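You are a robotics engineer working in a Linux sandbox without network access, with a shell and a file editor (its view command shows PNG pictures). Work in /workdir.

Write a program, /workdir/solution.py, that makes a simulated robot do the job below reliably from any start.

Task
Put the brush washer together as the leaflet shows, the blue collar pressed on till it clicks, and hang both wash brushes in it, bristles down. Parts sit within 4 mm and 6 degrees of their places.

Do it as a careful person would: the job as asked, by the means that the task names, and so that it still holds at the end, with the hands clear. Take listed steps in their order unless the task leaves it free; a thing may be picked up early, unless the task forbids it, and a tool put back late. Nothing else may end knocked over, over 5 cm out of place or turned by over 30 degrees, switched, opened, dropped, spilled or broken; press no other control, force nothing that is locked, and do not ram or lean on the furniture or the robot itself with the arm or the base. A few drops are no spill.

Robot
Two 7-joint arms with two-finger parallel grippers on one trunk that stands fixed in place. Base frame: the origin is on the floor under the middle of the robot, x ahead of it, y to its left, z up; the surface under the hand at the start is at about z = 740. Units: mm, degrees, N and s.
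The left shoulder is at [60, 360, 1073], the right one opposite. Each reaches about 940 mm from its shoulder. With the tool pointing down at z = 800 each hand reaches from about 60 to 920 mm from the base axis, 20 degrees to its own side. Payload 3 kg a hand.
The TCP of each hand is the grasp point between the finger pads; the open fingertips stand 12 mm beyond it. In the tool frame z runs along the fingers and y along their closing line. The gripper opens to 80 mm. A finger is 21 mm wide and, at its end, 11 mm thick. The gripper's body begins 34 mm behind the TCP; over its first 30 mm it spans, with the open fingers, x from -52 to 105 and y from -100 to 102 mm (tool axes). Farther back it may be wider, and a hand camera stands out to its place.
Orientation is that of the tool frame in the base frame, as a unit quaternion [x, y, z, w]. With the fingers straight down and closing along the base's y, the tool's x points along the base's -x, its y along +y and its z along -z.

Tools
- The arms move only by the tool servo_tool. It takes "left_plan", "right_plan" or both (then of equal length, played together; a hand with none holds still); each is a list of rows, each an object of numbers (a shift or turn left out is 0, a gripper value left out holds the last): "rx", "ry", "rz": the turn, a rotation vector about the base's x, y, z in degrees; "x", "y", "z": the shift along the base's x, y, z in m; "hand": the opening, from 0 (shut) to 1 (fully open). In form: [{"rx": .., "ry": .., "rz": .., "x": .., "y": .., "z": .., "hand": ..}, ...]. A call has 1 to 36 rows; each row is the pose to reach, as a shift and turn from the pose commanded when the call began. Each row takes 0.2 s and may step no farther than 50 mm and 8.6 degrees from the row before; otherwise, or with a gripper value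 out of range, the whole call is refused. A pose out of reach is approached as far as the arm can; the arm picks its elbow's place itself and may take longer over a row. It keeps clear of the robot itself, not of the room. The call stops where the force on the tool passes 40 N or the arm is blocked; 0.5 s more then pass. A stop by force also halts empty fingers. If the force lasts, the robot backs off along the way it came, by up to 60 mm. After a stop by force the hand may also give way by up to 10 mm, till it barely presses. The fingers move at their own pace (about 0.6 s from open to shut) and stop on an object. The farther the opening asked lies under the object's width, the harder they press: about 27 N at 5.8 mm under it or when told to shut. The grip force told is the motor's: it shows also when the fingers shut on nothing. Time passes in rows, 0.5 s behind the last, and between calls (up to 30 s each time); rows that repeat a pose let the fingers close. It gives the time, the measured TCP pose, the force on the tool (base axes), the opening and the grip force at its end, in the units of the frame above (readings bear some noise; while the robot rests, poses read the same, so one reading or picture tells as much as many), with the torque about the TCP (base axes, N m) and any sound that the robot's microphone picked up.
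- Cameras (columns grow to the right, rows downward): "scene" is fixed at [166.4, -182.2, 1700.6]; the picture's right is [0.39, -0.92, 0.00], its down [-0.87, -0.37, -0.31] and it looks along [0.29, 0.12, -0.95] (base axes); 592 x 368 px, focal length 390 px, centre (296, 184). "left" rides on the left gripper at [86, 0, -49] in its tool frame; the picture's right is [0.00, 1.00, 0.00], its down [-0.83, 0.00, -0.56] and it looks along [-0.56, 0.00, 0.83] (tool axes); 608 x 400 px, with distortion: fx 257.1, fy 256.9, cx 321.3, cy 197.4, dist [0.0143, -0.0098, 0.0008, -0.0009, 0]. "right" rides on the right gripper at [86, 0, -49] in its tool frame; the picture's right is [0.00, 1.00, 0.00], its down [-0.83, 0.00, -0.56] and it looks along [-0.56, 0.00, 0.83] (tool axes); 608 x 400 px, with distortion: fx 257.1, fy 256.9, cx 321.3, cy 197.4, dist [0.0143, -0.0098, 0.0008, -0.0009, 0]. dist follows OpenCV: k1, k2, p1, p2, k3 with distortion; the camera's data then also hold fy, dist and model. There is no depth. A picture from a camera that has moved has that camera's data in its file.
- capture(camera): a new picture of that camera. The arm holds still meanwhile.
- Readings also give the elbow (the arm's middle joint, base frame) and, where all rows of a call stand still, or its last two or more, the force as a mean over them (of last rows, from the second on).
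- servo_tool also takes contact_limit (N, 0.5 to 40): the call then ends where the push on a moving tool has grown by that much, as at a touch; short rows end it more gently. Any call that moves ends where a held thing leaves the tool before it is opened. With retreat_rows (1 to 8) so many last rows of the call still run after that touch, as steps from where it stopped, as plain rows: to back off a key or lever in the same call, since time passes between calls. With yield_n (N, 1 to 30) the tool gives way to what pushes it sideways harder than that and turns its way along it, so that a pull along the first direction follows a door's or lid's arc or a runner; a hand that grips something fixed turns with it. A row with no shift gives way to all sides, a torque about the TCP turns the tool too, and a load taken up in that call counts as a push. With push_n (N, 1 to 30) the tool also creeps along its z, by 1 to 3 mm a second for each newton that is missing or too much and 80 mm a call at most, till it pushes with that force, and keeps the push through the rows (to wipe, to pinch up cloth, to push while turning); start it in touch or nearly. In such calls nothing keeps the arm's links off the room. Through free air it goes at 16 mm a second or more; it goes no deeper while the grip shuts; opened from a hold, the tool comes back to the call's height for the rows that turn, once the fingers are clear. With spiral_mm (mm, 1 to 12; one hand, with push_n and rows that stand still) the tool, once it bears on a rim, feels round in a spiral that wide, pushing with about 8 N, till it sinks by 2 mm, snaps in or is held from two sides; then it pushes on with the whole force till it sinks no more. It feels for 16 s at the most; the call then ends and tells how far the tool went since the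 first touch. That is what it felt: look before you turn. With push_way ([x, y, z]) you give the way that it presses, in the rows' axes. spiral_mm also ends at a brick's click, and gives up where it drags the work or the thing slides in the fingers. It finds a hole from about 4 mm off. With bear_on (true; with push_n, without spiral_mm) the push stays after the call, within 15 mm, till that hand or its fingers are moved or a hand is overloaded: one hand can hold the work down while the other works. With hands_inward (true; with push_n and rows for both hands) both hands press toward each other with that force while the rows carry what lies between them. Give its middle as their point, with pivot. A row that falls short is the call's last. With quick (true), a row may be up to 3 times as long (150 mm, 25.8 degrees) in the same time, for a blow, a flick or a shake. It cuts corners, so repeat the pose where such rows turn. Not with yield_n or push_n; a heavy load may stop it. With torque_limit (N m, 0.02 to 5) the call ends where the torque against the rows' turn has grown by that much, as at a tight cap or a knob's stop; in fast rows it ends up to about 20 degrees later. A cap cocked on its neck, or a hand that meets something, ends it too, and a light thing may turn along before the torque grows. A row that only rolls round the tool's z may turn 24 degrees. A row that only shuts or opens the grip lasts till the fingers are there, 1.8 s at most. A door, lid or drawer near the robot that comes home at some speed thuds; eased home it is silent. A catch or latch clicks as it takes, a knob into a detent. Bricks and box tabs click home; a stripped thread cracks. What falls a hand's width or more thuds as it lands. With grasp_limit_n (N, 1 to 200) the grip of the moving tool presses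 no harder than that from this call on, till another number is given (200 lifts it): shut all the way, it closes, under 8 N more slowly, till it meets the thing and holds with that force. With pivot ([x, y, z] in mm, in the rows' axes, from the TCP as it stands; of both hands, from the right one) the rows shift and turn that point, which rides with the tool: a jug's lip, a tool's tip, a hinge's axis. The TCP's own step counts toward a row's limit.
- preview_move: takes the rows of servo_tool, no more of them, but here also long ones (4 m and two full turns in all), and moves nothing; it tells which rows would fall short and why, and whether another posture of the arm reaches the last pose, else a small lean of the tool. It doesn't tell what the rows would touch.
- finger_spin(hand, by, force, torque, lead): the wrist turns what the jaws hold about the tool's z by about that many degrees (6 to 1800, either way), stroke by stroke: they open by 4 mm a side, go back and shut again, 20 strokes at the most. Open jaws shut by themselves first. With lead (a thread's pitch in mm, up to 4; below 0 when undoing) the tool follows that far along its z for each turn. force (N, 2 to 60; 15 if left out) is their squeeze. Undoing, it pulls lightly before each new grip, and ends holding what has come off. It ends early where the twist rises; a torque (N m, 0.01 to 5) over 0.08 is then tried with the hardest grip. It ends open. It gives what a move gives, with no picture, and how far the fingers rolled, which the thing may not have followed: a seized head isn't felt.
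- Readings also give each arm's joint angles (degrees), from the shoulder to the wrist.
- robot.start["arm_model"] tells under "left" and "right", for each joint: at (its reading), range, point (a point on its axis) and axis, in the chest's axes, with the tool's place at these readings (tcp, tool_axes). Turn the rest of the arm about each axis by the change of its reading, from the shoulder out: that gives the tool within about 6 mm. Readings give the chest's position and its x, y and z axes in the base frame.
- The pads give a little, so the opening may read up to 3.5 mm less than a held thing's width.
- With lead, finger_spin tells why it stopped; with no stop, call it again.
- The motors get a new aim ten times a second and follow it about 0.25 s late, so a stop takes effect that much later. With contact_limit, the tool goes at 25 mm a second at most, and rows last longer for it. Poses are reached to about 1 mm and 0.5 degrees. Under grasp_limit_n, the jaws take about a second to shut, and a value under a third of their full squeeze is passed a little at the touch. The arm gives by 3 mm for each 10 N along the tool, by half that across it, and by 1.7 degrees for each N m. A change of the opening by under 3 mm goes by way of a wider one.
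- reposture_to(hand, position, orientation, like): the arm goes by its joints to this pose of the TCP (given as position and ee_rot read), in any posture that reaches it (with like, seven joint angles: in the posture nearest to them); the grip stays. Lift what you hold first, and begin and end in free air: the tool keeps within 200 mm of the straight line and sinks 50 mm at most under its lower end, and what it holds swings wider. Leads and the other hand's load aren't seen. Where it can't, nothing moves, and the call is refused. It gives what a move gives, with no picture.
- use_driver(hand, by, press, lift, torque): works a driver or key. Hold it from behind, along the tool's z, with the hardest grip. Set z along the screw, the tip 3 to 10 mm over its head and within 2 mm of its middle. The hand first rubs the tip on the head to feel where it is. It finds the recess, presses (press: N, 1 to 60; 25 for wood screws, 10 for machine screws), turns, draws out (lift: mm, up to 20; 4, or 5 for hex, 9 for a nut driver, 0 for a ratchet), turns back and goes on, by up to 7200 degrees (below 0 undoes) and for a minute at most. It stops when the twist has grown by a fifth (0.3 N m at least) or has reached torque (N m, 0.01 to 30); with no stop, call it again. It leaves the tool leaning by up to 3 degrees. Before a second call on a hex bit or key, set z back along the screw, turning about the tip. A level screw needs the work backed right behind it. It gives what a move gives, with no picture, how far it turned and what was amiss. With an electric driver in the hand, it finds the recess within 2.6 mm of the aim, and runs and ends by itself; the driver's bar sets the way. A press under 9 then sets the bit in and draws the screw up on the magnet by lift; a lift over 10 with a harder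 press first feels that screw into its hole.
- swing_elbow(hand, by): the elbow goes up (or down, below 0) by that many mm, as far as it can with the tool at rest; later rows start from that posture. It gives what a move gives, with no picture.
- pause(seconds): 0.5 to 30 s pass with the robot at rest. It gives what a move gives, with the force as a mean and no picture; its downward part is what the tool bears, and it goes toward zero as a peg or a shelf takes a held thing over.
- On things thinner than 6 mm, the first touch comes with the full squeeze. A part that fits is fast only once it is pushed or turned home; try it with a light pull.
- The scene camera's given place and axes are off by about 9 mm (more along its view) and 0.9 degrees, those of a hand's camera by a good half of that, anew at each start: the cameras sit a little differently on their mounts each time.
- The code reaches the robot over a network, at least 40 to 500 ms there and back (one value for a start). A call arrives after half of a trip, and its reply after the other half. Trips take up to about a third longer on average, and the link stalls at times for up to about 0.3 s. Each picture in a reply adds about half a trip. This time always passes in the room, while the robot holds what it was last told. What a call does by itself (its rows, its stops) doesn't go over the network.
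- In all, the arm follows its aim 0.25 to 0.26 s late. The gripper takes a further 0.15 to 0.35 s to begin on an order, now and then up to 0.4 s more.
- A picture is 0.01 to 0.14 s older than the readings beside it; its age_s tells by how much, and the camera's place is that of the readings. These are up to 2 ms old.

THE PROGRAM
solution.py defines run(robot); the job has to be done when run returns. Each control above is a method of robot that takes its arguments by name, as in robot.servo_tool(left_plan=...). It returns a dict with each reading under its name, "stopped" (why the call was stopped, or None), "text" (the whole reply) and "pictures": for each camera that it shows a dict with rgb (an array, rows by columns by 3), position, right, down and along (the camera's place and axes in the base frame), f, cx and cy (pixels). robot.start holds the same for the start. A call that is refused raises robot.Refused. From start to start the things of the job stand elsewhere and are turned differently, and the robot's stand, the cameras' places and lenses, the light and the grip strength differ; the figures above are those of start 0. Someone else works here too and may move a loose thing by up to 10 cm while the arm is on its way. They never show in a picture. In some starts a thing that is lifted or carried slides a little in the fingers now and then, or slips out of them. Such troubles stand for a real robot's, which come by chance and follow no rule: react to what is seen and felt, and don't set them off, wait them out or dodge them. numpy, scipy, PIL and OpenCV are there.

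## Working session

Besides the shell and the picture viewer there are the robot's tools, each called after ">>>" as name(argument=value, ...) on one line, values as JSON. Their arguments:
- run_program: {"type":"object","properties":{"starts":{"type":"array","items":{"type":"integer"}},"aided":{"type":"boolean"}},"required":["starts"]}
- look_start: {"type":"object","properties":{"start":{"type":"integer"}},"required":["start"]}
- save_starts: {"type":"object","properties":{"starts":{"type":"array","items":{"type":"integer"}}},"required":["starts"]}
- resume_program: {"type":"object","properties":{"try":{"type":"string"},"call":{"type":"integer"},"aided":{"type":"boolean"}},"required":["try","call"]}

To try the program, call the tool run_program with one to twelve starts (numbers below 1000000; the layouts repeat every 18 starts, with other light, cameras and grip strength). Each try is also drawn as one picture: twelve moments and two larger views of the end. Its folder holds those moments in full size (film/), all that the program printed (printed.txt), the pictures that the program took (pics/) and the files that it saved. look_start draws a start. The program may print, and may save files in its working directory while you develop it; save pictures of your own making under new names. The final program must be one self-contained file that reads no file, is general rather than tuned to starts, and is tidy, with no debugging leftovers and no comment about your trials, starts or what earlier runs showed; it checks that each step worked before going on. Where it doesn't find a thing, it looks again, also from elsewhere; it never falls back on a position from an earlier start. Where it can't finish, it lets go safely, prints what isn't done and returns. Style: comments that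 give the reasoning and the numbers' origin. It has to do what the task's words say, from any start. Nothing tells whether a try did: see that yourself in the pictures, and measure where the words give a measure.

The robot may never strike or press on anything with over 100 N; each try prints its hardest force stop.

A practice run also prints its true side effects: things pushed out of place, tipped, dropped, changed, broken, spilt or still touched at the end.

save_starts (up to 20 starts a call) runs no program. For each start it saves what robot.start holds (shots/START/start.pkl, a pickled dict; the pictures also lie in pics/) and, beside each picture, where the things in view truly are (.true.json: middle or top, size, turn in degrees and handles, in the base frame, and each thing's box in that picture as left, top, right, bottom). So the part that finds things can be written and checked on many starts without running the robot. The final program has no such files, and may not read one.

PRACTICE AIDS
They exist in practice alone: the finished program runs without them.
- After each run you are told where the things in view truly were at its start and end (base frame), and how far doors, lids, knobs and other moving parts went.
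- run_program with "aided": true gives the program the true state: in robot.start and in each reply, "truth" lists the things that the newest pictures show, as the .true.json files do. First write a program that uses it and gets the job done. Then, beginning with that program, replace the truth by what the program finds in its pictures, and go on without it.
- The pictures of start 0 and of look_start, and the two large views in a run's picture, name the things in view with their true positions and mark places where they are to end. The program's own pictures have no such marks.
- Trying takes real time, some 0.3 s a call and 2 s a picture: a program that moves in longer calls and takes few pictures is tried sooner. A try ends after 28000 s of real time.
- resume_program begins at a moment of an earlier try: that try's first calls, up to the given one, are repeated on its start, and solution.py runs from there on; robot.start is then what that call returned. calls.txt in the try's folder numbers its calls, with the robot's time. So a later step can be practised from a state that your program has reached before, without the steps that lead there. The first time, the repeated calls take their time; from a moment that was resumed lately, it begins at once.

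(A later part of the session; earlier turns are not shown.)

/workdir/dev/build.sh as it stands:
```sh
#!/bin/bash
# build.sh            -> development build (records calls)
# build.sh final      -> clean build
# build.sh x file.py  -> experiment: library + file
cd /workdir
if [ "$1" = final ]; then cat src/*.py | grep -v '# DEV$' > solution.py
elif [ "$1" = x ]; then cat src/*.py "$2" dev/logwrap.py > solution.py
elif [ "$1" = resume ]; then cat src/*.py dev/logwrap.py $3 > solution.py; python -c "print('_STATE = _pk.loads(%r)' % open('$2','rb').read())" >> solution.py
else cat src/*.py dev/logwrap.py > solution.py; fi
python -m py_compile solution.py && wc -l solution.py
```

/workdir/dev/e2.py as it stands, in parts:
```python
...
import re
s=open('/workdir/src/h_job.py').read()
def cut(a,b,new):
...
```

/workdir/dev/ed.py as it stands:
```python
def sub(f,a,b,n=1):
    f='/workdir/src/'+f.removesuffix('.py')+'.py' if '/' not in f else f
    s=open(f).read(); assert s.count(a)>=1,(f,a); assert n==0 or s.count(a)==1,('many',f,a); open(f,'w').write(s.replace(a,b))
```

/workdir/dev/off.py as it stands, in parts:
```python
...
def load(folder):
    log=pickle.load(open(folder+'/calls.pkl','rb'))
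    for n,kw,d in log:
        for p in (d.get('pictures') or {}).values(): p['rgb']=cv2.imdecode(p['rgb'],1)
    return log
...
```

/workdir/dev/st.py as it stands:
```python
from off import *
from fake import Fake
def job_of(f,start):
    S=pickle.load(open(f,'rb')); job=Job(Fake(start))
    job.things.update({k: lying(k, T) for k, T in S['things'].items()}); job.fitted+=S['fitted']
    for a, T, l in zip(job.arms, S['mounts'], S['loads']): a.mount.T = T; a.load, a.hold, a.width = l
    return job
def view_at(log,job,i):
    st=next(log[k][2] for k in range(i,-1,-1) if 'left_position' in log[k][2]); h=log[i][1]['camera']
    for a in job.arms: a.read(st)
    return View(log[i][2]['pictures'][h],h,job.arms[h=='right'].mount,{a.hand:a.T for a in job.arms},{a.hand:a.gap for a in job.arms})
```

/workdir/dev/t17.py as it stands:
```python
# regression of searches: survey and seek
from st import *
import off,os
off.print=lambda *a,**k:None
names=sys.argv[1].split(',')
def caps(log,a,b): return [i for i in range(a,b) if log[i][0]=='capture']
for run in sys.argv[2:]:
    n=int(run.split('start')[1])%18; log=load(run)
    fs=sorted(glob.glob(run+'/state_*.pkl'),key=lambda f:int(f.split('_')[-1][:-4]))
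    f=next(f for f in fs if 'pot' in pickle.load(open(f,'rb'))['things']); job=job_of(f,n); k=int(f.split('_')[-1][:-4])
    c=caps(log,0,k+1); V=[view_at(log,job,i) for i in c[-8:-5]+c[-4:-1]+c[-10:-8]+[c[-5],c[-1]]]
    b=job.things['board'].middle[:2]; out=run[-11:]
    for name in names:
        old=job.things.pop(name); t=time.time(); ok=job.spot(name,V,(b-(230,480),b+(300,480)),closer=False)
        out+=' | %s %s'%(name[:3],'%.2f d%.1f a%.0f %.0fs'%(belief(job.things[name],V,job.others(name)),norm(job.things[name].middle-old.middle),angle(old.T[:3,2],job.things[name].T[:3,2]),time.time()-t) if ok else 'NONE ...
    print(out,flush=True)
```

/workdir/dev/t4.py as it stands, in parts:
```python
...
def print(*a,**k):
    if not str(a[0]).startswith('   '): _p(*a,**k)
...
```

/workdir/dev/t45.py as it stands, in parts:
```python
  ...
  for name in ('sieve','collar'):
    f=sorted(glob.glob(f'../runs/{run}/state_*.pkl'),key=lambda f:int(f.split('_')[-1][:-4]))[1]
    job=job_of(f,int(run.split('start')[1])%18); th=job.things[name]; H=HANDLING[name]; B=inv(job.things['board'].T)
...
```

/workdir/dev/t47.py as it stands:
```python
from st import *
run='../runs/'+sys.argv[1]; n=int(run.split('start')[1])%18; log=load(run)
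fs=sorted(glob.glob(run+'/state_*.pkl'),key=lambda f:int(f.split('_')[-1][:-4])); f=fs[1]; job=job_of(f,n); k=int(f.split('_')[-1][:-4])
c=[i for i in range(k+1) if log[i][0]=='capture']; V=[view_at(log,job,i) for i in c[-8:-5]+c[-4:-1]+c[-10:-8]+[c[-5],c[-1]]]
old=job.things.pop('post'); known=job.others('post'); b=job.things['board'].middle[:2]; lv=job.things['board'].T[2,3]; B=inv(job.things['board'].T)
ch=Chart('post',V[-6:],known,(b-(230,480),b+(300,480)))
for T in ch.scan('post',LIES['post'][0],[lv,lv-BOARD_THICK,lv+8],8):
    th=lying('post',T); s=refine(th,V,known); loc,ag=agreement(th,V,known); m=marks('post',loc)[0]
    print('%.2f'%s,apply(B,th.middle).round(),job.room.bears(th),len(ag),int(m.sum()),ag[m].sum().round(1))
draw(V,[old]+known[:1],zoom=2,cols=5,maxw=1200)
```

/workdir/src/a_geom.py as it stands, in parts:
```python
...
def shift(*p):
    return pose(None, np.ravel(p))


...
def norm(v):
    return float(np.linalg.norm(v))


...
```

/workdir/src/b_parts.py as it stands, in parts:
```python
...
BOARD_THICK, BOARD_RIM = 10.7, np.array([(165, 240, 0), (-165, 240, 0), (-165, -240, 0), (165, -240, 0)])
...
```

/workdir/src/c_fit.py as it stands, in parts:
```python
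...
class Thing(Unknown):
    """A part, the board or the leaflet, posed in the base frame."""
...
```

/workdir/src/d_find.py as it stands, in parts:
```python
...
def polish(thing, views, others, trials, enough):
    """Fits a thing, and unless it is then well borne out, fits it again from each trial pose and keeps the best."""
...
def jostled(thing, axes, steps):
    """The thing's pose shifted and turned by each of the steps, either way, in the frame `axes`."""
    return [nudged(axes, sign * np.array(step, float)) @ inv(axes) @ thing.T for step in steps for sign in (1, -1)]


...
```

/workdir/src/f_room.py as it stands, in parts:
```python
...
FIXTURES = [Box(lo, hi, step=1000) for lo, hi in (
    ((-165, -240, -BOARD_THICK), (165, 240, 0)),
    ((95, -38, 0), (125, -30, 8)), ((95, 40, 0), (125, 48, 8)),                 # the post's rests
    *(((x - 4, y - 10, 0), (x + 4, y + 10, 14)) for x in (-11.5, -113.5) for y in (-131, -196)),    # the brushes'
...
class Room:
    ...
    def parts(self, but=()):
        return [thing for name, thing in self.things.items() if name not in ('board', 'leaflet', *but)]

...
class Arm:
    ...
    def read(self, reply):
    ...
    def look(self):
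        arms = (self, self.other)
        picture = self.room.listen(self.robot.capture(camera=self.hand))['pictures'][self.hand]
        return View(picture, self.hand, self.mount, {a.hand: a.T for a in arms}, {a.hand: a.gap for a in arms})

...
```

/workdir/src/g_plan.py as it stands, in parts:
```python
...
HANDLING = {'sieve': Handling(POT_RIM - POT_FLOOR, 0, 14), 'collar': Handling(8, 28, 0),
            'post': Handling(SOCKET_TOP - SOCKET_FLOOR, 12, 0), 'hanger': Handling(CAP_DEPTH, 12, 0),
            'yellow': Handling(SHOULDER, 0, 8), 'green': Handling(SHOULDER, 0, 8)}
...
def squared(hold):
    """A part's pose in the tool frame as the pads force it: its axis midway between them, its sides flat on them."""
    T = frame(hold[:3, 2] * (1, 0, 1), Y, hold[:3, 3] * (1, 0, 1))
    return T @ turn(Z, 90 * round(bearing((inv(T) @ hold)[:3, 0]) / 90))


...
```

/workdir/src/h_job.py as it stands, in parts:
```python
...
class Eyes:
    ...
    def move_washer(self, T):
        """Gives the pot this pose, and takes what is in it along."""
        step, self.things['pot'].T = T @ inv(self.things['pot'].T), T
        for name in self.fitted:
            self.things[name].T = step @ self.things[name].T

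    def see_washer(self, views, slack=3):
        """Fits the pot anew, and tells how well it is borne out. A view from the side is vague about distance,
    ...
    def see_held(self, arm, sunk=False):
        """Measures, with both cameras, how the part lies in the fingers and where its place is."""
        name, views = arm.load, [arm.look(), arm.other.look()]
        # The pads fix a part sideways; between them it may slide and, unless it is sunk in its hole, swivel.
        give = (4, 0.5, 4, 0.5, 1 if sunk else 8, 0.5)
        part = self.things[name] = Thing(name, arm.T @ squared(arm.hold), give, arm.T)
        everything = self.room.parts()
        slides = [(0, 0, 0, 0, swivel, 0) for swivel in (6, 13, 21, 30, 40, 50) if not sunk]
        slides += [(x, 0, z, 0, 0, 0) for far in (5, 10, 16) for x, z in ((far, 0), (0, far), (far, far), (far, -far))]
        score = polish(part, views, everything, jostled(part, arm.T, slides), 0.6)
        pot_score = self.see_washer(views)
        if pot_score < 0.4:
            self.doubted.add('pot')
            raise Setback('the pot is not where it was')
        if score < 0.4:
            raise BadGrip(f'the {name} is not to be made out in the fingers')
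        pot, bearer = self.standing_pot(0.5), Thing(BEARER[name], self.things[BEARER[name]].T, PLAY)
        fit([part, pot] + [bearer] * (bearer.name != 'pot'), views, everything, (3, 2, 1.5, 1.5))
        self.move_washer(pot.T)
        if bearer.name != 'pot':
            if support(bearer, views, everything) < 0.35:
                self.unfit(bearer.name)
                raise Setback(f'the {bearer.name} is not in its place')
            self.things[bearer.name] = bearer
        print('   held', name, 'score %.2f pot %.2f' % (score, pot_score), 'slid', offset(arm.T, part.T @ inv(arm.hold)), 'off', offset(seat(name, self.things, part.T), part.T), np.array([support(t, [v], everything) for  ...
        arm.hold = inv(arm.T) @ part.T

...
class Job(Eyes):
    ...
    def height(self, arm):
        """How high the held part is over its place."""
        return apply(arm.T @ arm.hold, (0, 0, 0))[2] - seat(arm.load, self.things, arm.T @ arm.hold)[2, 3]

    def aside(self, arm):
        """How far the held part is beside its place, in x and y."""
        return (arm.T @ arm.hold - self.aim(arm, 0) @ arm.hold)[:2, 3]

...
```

View /workdir/dev/v.png

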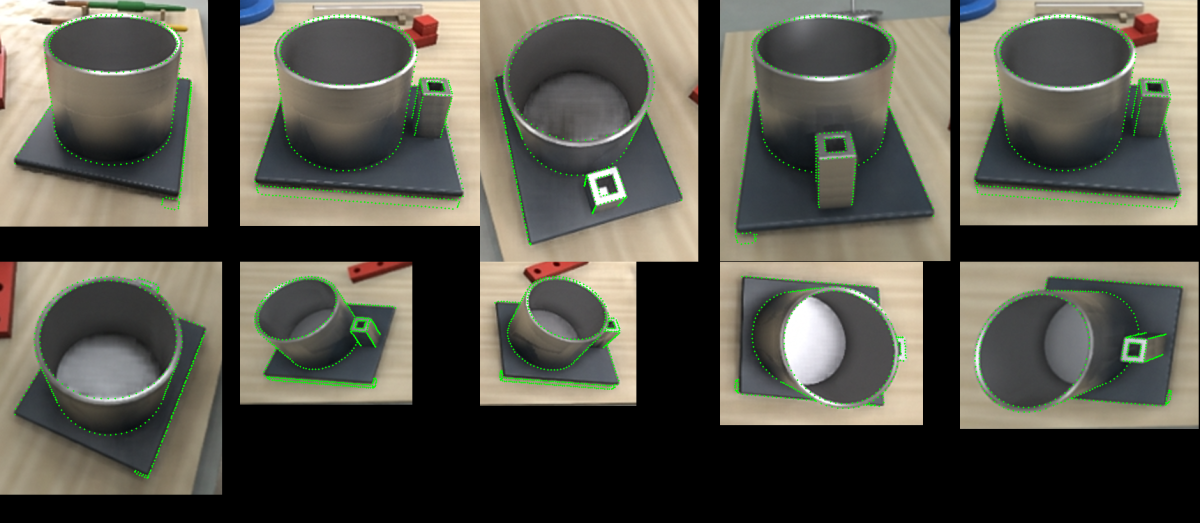

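```bash
cd /workdir/dev; cat > /tmp/e.py <<'EOF'
from ed import *
s=open('/workdir/src/h_job.py').read()
a=s.index("        name, views = arm.load, [arm.look(), arm.other.look()]\n        # The pads"); b=s.index("        pot_score = self.see_washer(views)")
s=s[:a]+'''        name, views, T = arm.load, [arm.look(), arm.other.look()], arm.T @ squared(arm.hold)
        if sunk:        # in its hole it can only have been pushed up between the pads
            part, trials = Thing(name, T, (0.7, 0.7, 4, 1, 1, 1), T), [shift(0, 0, up) @ T for up in (5, 10, 16)]
        else:       # the pads fix it sideways; between them it may slide and swivel
            part = Thing(name, T, (4, 0.5, 4, 0.5, 8, 0.5), arm.T)
            slides = [(0, 0, 0, 0, swivel, 0) for swivel in (6, 13, 21, 30, 40, 50)]
            slides += [(far * x, 0, far * z, 0, 0, 0) for far in (5, 10, 16) for x, z in ((1, 0), (0, 1), (1, 1), (1, -1))]
            trials = jostled(part, arm.T, slides)
        self.things[name] = part
        everything = self.room.parts()
        score = polish(part, views, everything, trials, 0.6)
'''.replace("            slides += [(far * x, 0, far * z, 0, 0, 0) for far in (5, 10, 16) for x, z in ((1, 0), (0, 1), (1, 1), (1, -1))]\n","            slides += [(x, 0, z, 0, 0, 0) for mm in (5, 10, 16) for x, z in ((mm, 0), (0, mm), (mm, mm), (mm, -mm))]\n")+s[b:]
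open('/workdir/src/h_job.py','w').write(s)
sub('f_room', "    ((-165, -240, -BOARD_THICK), (165, 240, 0)),\n", "    ((-165, -240, -200), (165, 240, 0)),        # the board, solid down into the bench\n")
EOF
PYTHONPATH=. python /tmp/e.py; cat > t48.py <<'EOF'
# replay of the looks during insertions; prints the outcome of those taken when the part is down
from st import *
import off
G=Job.see_held.__globals__; said=[]; G['print']=lambda *a,**k: said.append(a)
import builtins
for run in sys.argv[1:]:
    n=int(run.split('start')[1])%18; log=load('../runs/'+run); out=[]
    fs=sorted(glob.glob(f'../runs/{run}/state_*.pkl'),key=lambda f:int(f.split('_')[-1][:-4])); ks=[int(f.split('_')[-1][:-4]) for f in fs]+[len(log)]
    for f,k,end in zip(fs,ks,ks[1:]):
        S=pickle.load(open(f,'rb'))
        if not any(l[0] in('collar','post','hanger') for l in S['loads']) or log[k][0]!='capture': continue
        job=job_of(f,n); arm=next(a for a in job.arms if a.load); name=arm.load; d=HANDLING[name].depth
        for i in range(k+1,min(end,k+60)):
            if log[i][0]=='capture' and log[i+1][0]=='capture':
                V=[view_at(log,job,i),view_at(log,job,i+1)]
                if arm.gap>arm.width+4 or arm.gap<1: break
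                arm.look=lambda:V[0]; arm.other.look=lambda:V[1]; h=job.height(arm); sunk=h<max(d*5/8,d-12); far=norm(job.aside(arm))
                if sunk and far>3: job.move_washer(shift(*job.aside(arm),0)@job.things['pot'].T)
                try: job.see_held(arm,sunk)
                except Setback as e: out.append(f'{name} {e}'); break
                if sunk: out.append('%s %s h%.0f>%.0f a%.1f'%(name[:2],said[-1][2][6:10],h,job.height(arm),norm(job.aside(arm)))); break
    builtins.print(run.replace('_start',':'),' | '.join(out),flush=True)
EOF
export OMP_NUM_THREADS=1; python t48.py 037_start{113,107,105,102,103,104,106,108} 026_start69 035_start{60,64} 033_start89 > a.log & python t48.py 036_start{90,91,92,93,94,95,96,98,99,100} 033_start{83,84} > b.log; wait; cat a.log b.log; python t47.py 037_start105 | head -3
```

```text
037:113 co 0.86 h0>0 a0.1 | po 0.58 h1>1 a1.3 | po 0.54 h2>2 a0.7 | po 0.60 h0>0 a1.0 | ha 0.74 h1>1 a0.6
037:107 co 0.74 h1>0 a0.2 | po 0.41 h0>1 a0.5 | ha 0.63 h2>1 a1.4
037:105 co 0.74 h0>0 a0.5 | po 0.63 h-3>-4 a0.3 | ha 0.79 h1>1 a0.9
037:102 co 0.83 h-0>0 a0.1 | po 0.76 h1>0 a0.5 | ha 0.84 h1>1 a0.8
037:103 co 0.80 h0>0 a0.3 | po 0.72 h1>1 a0.4 | ha 0.72 h1>1 a0.3
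037:104 co 0.82 h0>0 a0.1 | po 0.69 h2>2 a0.7 | ha 0.85 h2>1 a0.3
037:106 co 0.71 h-0>0 a0.1 | po 0.69 h2>2 a0.4 | ha 0.79 h2>2 a0.4
037:108 co 0.81 h-0>0 a0.1 | po 0.66 h-1>-1 a0.3 | ha 0.82 h0>1 a0.6
026:69 co 0.80 h0>0 a0.3 | po 0.70 h-1>-1 a0.5 | po 0.75 h2>2 a0.5 | ha 0.80 h1>1 a0.4
035:60 co 0.72 h-0>0 a0.2 | po 0.69 h1>-3 a1.0 | ha 0.70 h2>1 a0.3
035:64 co 0.82 h0>0 a0.3 | po 0.73 h1>-4 a0.4 | ha 0.83 h-0>-0 a0.6
033:89 co 0.74 h0>0 a0.1 | po 0.62 h1>-2 a0.4 | ha 0.83 h2>2 a0.3
036:90 co 0.65 h0>0 a0.1 | po 0.64 h-0>-0 a1.8 | ha 0.79 h1>2 a0.8
036:91 co 0.84 h0>0 a0.1 | po 0.68 h1>1 a0.9 | ha 0.84 h2>2 a0.3
036:92 co 0.67 h0>0 a0.5 | po 0.56 h2>2 a0.8 | ha 0.79 h1>1 a0.6
036:93 co 0.78 h-0>-0 a0.1 | po 0.74 h-1>-1 a0.4 | ha 0.83 h0>0 a0.6
036:94 co 0.75 h-0>0 a0.4 | po 0.74 h0>1 a0.2 | ha 0.79 h2>1 a1.6
036:95 co 0.72 h0>0 a0.1 | po 0.61 h-1>-1 a1.2 | ha 0.85 h1>1 a0.4
036:96 co 0.82 h0>0 a0.1 | po 0.65 h-1>-0 a1.0 | ha 0.75 h1>1 a1.9
036:98 co 0.75 h0>0 a0.4 | po 0.68 h1>1 a0.3 | ha 0.85 h1>1 a0.3
036:99 co 0.71 h0>1 a0.1 | po 0.72 h1>1 a0.2 | ha 0.84 h-0>0 a1.1
036:100 co 0.79 h-0>0 a0.2 | po 0.67 h1>-0 a0.7 | ha 0.67 h1>1 a0.3
033:83 co 0.78 h0>0 a0.0 | po 0.61 h0>1 a0.6 | ha 0.69 h1>0 a1.7
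033:84 co 0.78 h-0>0 a0.0 | po 0.75 h-3>-2 a1.3 | ha 0.88 h1>1 a0.9
0.67 [110.   5.  12.] True 1647 208 121.5
0.08 [-226. -411.    9.] True 353 52 8.3
0.75 [-134.   33.   -5.] False 431 62 28.4
```

```bash
cd /workdir/dev; export OMP_NUM_THREADS=1; python t17.py post ../runs/037_* > a.log 2>&1 & python t17.py post ../runs/036_* > b.log 2>&1; wait; cat a.log b.log | grep -v spot | tr '\n' ';' | sed 's/_start/:/g; s/ | pos//g'; cd ..; dev/build.sh
```

```text
37:102 0.71 d0.4 a0 7s;37:103 0.65 d1.3 a1 6s;37:104 NONE;37:105 0.67 d247.0 a6 6s;37:106 0.68 d0.5 a0 6s;37:107 0.68 d0.5 a0 6s;37:108 0.68 d1.8 a1 5s;37:109 0.67 d0.3 a0 6s;37:110 0.64 d1.2 a0 6s;37:111 0.63 d0.7 a1 6s;37:112 0.66 d0.8 a0 7s;37:113 0.65 d0.6 a0 8s;36:100 0.60 d0.2 a0 25s;36:101 0.69 d0.2 a0 6s;036:90 0.66 d1.9 a2 5s;036:91 0.67 d0.4 a0 6s;036:92 0.61 d0.2 a0 5s;036:93 0.68 d0.5 a0 6s;036:94 0.62 d0.2 a0 6s;036:95 0.69 d0.4 a0 6s;036:96 0.71 d0.6 a0 5s;036:97 0.62 d1.4 a0 6s;036:98 0.70 d0.5 a0 7s;036:99 0.65 d0.7 a1 8s;2138 solution.py
```

>>> run_program(starts=[114,115,116,117,118,119,120,121,122,123,124,125])

```text
start 114: the program ran to its end; ended at 489 s after 189 calls; force stops 0; side effects: none; picture: runs/038_start114/film.png
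truly, at the start (base frame, mm): washer pot middle [561.0, 23.0, 789.0], turned 12.0 degrees; scrub sieve middle [569.0, 201.0, 793.0], turned 66.0 degrees; square post middle [765.0, -5.0, 764.0], turned -19.0 degrees; brush hanger middle [578.0, -301.0, 753.0], turned 49.0 degrees; green wash brush middle [606.0, -205.0, 765.0], turned -90.0 degrees; yellow wash brush middle [606.0, -140.0, 765.0], turned -90.0 degrees; splash collar middle [783.0, 214.0, 762.0], turned 104.0 degrees; brush washer board middle [655.0, -10.0, 753.0], turned -90.0 degrees
truly, at the end (base frame, mm): washer pot middle [561.0, 23.0, 789.0], turned 12.0 degrees; scrub sieve middle [551.0, 20.0, 805.0], turned 27.0 degrees; square post middle [609.0, 33.0, 831.0], turned -78.0 degrees; brush hanger middle [569.0, 24.0, 886.0], turned 12.0 degrees; green wash brush middle [532.0, 16.0, 878.0], turned 59.0 degrees; yellow wash brush middle [565.0, 24.0, 879.0], turned 1.0 degrees; splash collar middle [550.0, 20.0, 832.0], turned 77.0 degrees
The brush washer is put together, with both brushes in it.
calls 190 pictures 74 real 1004 cpu 145

start 115: the program ran to its end; ended at 605 s after 226 calls; force stops 0; side effects: none; picture: runs/038_start115/film.png
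truly, at the start (base frame, mm): washer pot middle [419.0, 100.0, 789.0], turned -166.0 degrees; scrub sieve middle [463.0, 384.0, 785.0], turned 133.0 degrees; square post middle [656.0, 134.0, 764.0], turned 7.0 degrees; brush hanger middle [722.0, -60.0, 753.0], turned -92.0 degrees; green wash brush middle [494.0, -65.0, 765.0], turned -91.0 degrees; yellow wash brush middle [495.0, 0.0, 765.0], turned -91.0 degrees; splash collar middle [590.0, 345.0, 763.0], turned -113.0 degrees; brush washer board middle [546.0, 130.0, 753.0], turned -91.0 degrees
truly, at the end (base frame, mm): washer pot middle [419.0, 100.0, 789.0], turned -166.0 degrees; scrub sieve middle [431.0, 104.0, 805.0], turned 58.0 degrees; square post middle [372.0, 88.0, 831.0], turned 104.0 degrees; brush hanger middle [412.0, 98.0, 886.0], turned -166.0 degrees; green wash brush middle [449.0, 107.0, 878.0], turned -151.0 degrees; yellow wash brush middle [415.0, 99.0, 879.0], turned -30.0 degrees; splash collar middle [431.0, 103.0, 832.0], turned 177.0 degrees
The brush washer is put together, with both brushes in it.
calls 227 pictures 93 real 1165 cpu 183

start 116: the program ran to its end; ended at 495 s after 192 calls; force stops 0; side effects: none; picture: runs/038_start116/film.png
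truly, at the start (base frame, mm): washer pot middle [501.0, 44.0, 789.0], turned -75.0 degrees; scrub sieve middle [326.0, -33.0, 785.0], turned -16.0 degrees; square post middle [615.0, 30.0, 764.0], turned -65.0 degrees; brush hanger middle [678.0, 89.0, 762.0], turned 127.0 degrees; green wash brush middle [460.0, -175.0, 765.0], turned -89.0 degrees; yellow wash brush middle [459.0, -110.0, 765.0], turned -89.0 degrees; splash collar middle [425.0, 246.0, 763.0], turned -127.0 degrees; brush washer board middle [505.0, 22.0, 753.0], turned -89.0 degrees
truly, at the end (base frame, mm): washer pot middle [501.0, 44.0, 789.0], turned -75.0 degrees; scrub sieve middle [498.0, 55.0, 805.0], turned -26.0 degrees; square post middle [513.0, -3.0, 831.0], turned 105.0 degrees; brush hanger middle [503.0, 37.0, 886.0], turned -75.0 degrees; green wash brush middle [493.0, 73.0, 878.0], turned -29.0 degrees; yellow wash brush middle [501.0, 40.0, 879.0], turned -33.0 degrees; splash collar middle [498.0, 56.0, 832.0], turned -126.0 degrees
The brush washer is put together, with both brushes in it.
calls 193 pictures 77 real 994 cpu 153

start 117: the program ran to its end; ended at 491 s after 197 calls; force stops 0; side effects: none; picture: runs/038_start117/film.png
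truly, at the start (base frame, mm): washer pot middle [463.0, 98.0, 789.0], turned -101.0 degrees; scrub sieve middle [417.0, 266.0, 793.0], turned 145.0 degrees; square post middle [662.0, 68.0, 764.0], turned -20.0 degrees; brush hanger middle [597.0, 83.0, 764.0], turned 43.0 degrees; green wash brush middle [500.0, -131.0, 765.0], turned -91.0 degrees; yellow wash brush middle [501.0, -66.0, 765.0], turned -91.0 degrees; splash collar middle [621.0, 309.0, 763.0], turned 50.0 degrees; brush washer board middle [552.0, 64.0, 753.0], turned -91.0 degrees; brush washer leaflet middle [871.0, 30.0, 873.0], turned -84.0 degrees
truly, at the end (base frame, mm): washer pot middle [463.0, 98.0, 789.0], turned -101.0 degrees; scrub sieve middle [466.0, 109.0, 805.0], turned 160.0 degrees; square post middle [453.0, 50.0, 831.0], turned 79.0 degrees; brush hanger middle [461.0, 90.0, 886.0], turned -101.0 degrees; green wash brush middle [468.0, 127.0, 878.0], turned -42.0 degrees; yellow wash brush middle [463.0, 93.0, 879.0], turned -26.0 degrees; splash collar middle [465.0, 109.0, 832.0], turned 9.0 degrees
sieve: the sieve is not where it was
The brush washer is put together, with both brushes in it.
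calls 198 pictures 83 real 1039 cpu 155

start 118: the program ran to its end; ended at 532 s after 199 calls; force stops 0; side effects: none; picture: runs/038_start118/film.png
truly, at the start (base frame, mm): washer pot middle [573.0, 64.0, 789.0], turned -7.0 degrees; scrub sieve middle [533.0, 221.0, 793.0], turned 135.0 degrees; square post middle [701.0, 33.0, 764.0], turned -48.0 degrees; brush hanger middle [735.0, -98.0, 764.0], turned -134.0 degrees; green wash brush middle [549.0, -173.0, 765.0], turned -88.0 degrees; yellow wash brush middle [546.0, -108.0, 765.0], turned -88.0 degrees; splash collar middle [693.0, 225.0, 763.0], turned 18.0 degrees; brush washer board middle [591.0, 24.0, 753.0], turned -88.0 degrees
truly, at the end (base frame, mm): washer pot middle [573.0, 63.0, 789.0], turned -7.0 degrees; scrub sieve middle [562.0, 64.0, 805.0], turned 102.0 degrees; square post middle [621.0, 58.0, 831.0], turned 83.0 degrees; brush hanger middle [581.0, 63.0, 886.0], turned -7.0 degrees; green wash brush middle [544.0, 67.0, 878.0], turned 109.0 degrees; yellow wash brush middle [577.0, 63.0, 879.0], turned -16.0 degrees; splash collar middle [561.0, 65.0, 832.0], turned 8.0 degrees
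hanger: the hanger is not where it was
The brush washer is put together, with both brushes in it.
calls 200 pictures 80 real 1047 cpu 159

start 119: the program ran to its end; ended at 518 s after 176 calls; force stops 0; side effects: none; picture: runs/038_start119/film.png
truly, at the start (base frame, mm): washer pot middle [570.0, -42.0, 789.0], turned 85.0 degrees; scrub sieve middle [400.0, 134.0, 789.0], turned -42.0 degrees; square post middle [663.0, -6.0, 764.0], turned 120.0 degrees; brush hanger middle [661.0, -262.0, 762.0], turned -36.0 degrees; green wash brush middle [497.0, -201.0, 765.0], turned -92.0 degrees; yellow wash brush middle [499.0, -136.0, 765.0], turned -92.0 degrees; splash collar middle [677.0, 240.0, 761.0], turned -25.0 degrees; brush washer board middle [553.0, -7.0, 753.0], turned -92.0 degrees; brush washer leaflet middle [880.0, -2.0, 873.0], turned -84.0 degrees
truly, at the end (base frame, mm): washer pot middle [569.0, -43.0, 789.0], turned 85.0 degrees; scrub sieve middle [570.0, -53.0, 805.0], turned -41.0 degrees; square post middle [574.0, 6.0, 831.0], turned -95.0 degrees; brush hanger middle [570.0, -35.0, 886.0], turned 84.0 degrees; green wash brush middle [568.0, -72.0, 878.0], turned 161.0 degrees; yellow wash brush middle [570.0, -38.0, 879.0], turned 174.0 degrees; splash collar middle [568.0, -54.0, 832.0], turned -61.0 degrees
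The brush washer is put together, with both brushes in it.
calls 177 pictures 69 real 1001 cpu 140

start 120: the program ran to its end; ended at 472 s after 188 calls; force stops 0; side effects: none; picture: runs/038_start120/film.png
truly, at the start (base frame, mm): washer pot middle [542.0, 151.0, 789.0], turned 132.0 degrees; scrub sieve middle [474.0, 381.0, 789.0], turned -2.0 degrees; square post middle [657.0, 144.0, 764.0], turned -98.0 degrees; brush hanger middle [658.0, -35.0, 764.0], turned 55.0 degrees; green wash brush middle [497.0, -57.0, 765.0], turned -90.0 degrees; yellow wash brush middle [497.0, 8.0, 765.0], turned -90.0 degrees; splash collar middle [633.0, 366.0, 763.0], turned -23.0 degrees; brush washer leaflet middle [863.0, 67.0, 873.0], turned -93.0 degrees; brush washer board middle [547.0, 139.0, 753.0], turned -90.0 degrees
truly, at the end (base frame, mm): washer pot middle [542.0, 151.0, 789.0], turned 132.0 degrees; scrub sieve middle [550.0, 142.0, 805.0], turned -98.0 degrees; square post middle [509.0, 187.0, 831.0], turned -138.0 degrees; brush hanger middle [536.0, 157.0, 886.0], turned 132.0 degrees; green wash brush middle [561.0, 130.0, 878.0], turned -178.0 degrees; yellow wash brush middle [539.0, 155.0, 879.0], turned -45.0 degrees; splash collar middle [549.0, 143.0, 832.0], turned -32.0 degrees
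The brush washer is put together, with both brushes in it.
calls 189 pictures 78 real 1028 cpu 147

start 121: the program ran to its end; ended at 564 s after 202 calls; force stops 0; side effects: none; picture: runs/038_start121/film.png
truly, at the start (base frame, mm): washer pot middle [442.0, 88.0, 789.0], turned 86.0 degrees; scrub sieve middle [383.0, 250.0, 790.0], turned -95.0 degrees; square post middle [658.0, 82.0, 764.0], turned -16.0 degrees; brush hanger middle [636.0, -188.0, 753.0], turned 2.0 degrees; green wash brush middle [504.0, -123.0, 765.0], turned -88.0 degrees; yellow wash brush middle [502.0, -59.0, 765.0], turned -88.0 degrees; splash collar middle [690.0, 306.0, 760.0], turned 108.0 degrees; brush washer leaflet middle [888.0, 28.0, 873.0], turned -90.0 degrees; brush washer board middle [548.0, 74.0, 753.0], turned -88.0 degrees
truly, at the end (base frame, mm): washer pot middle [442.0, 88.0, 789.0], turned 86.0 degrees; scrub sieve middle [441.0, 77.0, 805.0], turned -113.0 degrees; square post middle [445.0, 137.0, 831.0], turned -94.0 degrees; brush hanger middle [443.0, 96.0, 886.0], turned 86.0 degrees; green wash brush middle [439.0, 59.0, 878.0], turned -169.0 degrees; yellow wash brush middle [442.0, 93.0, 879.0], turned -103.0 degrees; splash collar middle [441.0, 76.0, 832.0], turned 44.0 degrees
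The brush washer is put together, with both brushes in it.
calls 203 pictures 76 real 1072 cpu 170

start 122: the program ran to its end; ended at 608 s after 217 calls; force stops 0; side effects: none; picture: runs/038_start122/film.png
truly, at the start (base frame, mm): washer pot middle [509.0, 47.0, 789.0], turned -50.0 degrees; scrub sieve middle [581.0, 297.0, 790.0], turned -122.0 degrees; square post middle [713.0, 57.0, 764.0], turned 0.0 degrees; brush hanger middle [595.0, -175.0, 764.0], turned 3.0 degrees; green wash brush middle [537.0, -129.0, 765.0], turned -95.0 degrees; yellow wash brush middle [542.0, -64.0, 765.0], turned -95.0 degrees; splash collar middle [742.0, 205.0, 763.0], turned 131.0 degrees; brush washer board middle [603.0, 62.0, 753.0], turned -95.0 degrees
truly, at the end (base frame, mm): washer pot middle [509.0, 47.0, 789.0], turned -50.0 degrees; scrub sieve middle [501.0, 56.0, 805.0], turned 156.0 degrees; square post middle [541.0, 10.0, 831.0], turned 130.0 degrees; brush hanger middle [514.0, 41.0, 886.0], turned -50.0 degrees; green wash brush middle [491.0, 70.0, 878.0], turned -7.0 degrees; yellow wash brush middle [512.0, 44.0, 879.0], turned -15.0 degrees; splash collar middle [502.0, 56.0, 832.0], turned 110.0 degrees
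hanger: the hanger has slipped out of the fingers
The brush washer is put together, with both brushes in it.
calls 218 pictures 86 real 1147 cpu 178

start 123: the program ran to its end; ended at 534 s after 196 calls; force stops 0; side effects: none; picture: runs/038_start123/film.png
truly, at the start (base frame, mm): washer pot middle [549.0, 38.0, 789.0], turned -95.0 degrees; scrub sieve middle [629.0, 277.0, 785.0], turned -87.0 degrees; square post middle [743.0, 17.0, 764.0], turned -15.0 degrees; brush hanger middle [675.0, -3.0, 764.0], turned -67.0 degrees; green wash brush middle [586.0, -185.0, 765.0], turned -90.0 degrees; yellow wash brush middle [585.0, -120.0, 765.0], turned -90.0 degrees; splash collar middle [775.0, 183.0, 763.0], turned 23.0 degrees; brush washer board middle [633.0, 11.0, 753.0], turned -90.0 degrees
truly, at the end (base frame, mm): washer pot middle [549.0, 38.0, 789.0], turned -95.0 degrees; scrub sieve middle [551.0, 49.0, 805.0], turned 179.0 degrees; square post middle [545.0, -11.0, 831.0], turned 85.0 degrees; brush hanger middle [548.0, 30.0, 886.0], turned -95.0 degrees; green wash brush middle [553.0, 67.0, 878.0], turned -70.0 degrees; yellow wash brush middle [548.0, 33.0, 879.0], turned -24.0 degrees; splash collar middle [550.0, 49.0, 832.0], turned 19.0 degrees
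The brush washer is put together, with both brushes in it.
calls 197 pictures 79 real 1061 cpu 153

start 124: the program ran to its end; ended at 514 s after 199 calls; force stops 0; side effects: none; picture: runs/038_start124/film.png
truly, at the start (base frame, mm): washer pot middle [605.0, 11.0, 789.0], turned 41.0 degrees; scrub sieve middle [547.0, 184.0, 793.0], turned -156.0 degrees; square post middle [715.0, -20.0, 764.0], turned -85.0 degrees; brush hanger middle [770.0, -144.0, 761.0], turned -81.0 degrees; green wash brush middle [539.0, -206.0, 765.0], turned -95.0 degrees; yellow wash brush middle [545.0, -142.0, 765.0], turned -95.0 degrees; splash collar middle [668.0, 245.0, 760.0], turned -95.0 degrees; brush washer board middle [605.0, -16.0, 753.0], turned -95.0 degrees
truly, at the end (base frame, mm): washer pot middle [604.0, 11.0, 789.0], turned 41.0 degrees; scrub sieve middle [595.0, 2.0, 805.0], turned 162.0 degrees; square post middle [641.0, 43.0, 831.0], turned -49.0 degrees; brush hanger middle [610.0, 16.0, 886.0], turned 41.0 degrees; green wash brush middle [582.0, -9.0, 878.0], turned 155.0 degrees; yellow wash brush middle [607.0, 14.0, 879.0], turned -175.0 degrees; splash collar middle [596.0, 3.0, 832.0], turned -113.0 degrees
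The brush washer is put together, with both brushes in it.
calls 200 pictures 82 real 1166 cpu 208

start 125: the program ran to its end; ended at 542 s after 217 calls; force stops 0; side effects: none; picture: runs/038_start125/film.png
truly, at the start (base frame, mm): washer pot middle [562.0, 20.0, 789.0], turned -168.0 degrees; scrub sieve middle [404.0, 132.0, 783.0], turned 1.0 degrees; square post middle [700.0, 58.0, 764.0], turned 54.0 degrees; brush hanger middle [723.0, -135.0, 764.0], turned 93.0 degrees; green wash brush middle [536.0, -139.0, 765.0], turned -91.0 degrees; yellow wash brush middle [537.0, -74.0, 765.0], turned -91.0 degrees; splash collar middle [707.0, 271.0, 763.0], turned -17.0 degrees; brush washer board middle [590.0, 55.0, 753.0], turned -91.0 degrees; brush washer leaflet middle [909.0, 143.0, 873.0], turned -84.0 degrees
truly, at the end (base frame, mm): washer pot middle [562.0, 20.0, 789.0], turned -168.0 degrees; scrub sieve middle [573.0, 23.0, 805.0], turned -66.0 degrees; square post middle [514.0, 11.0, 831.0], turned 12.0 degrees; brush hanger middle [554.0, 19.0, 886.0], turned -168.0 degrees; green wash brush middle [590.0, 27.0, 878.0], turned -46.0 degrees; yellow wash brush middle [557.0, 20.0, 879.0], turned -28.0 degrees; splash collar middle [573.0, 23.0, 832.0], turned -21.0 degrees
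collar: the collar has slipped out of the fingers
The brush washer is put together, with both brushes in it.
calls 218 pictures 89 real 1133 cpu 182
```

```bash
cd /workdir; cat dev/build.sh; wc -l src/*; dev/build.sh final; wc -l solution.py; awk 'length>120' solution.py | wc -l; grep -n -E "_checkpoint|_extra|_restore|_tb\b|DEV" solution.py
```

```text
#!/bin/bash
# build.sh            -> development build (records calls)
# build.sh final      -> clean build
# build.sh x file.py  -> experiment: library + file
cd /workdir
if [ "$1" = final ]; then cat src/*.py | grep -v '# DEV$' > solution.py
elif [ "$1" = x ]; then cat src/*.py "$2" dev/logwrap.py > solution.py
elif [ "$1" = resume ]; then cat src/*.py dev/logwrap.py $3 > solution.py; python -c "print('_STATE = _pk.loads(%r)' % open('$2','rb').read())" >> solution.py
else cat src/*.py dev/logwrap.py > solution.py; fi
python -m py_compile solution.py && wc -l solution.py
   217 src/a_geom.py
    66 src/b_parts.py
   202 src/c_fit.py
   241 src/d_find.py
   129 src/e_chain.py
   298 src/f_room.py
   280 src/g_plan.py
   657 src/h_job.py
  2090 total
2055 solution.py
2055 solution.py
0
```

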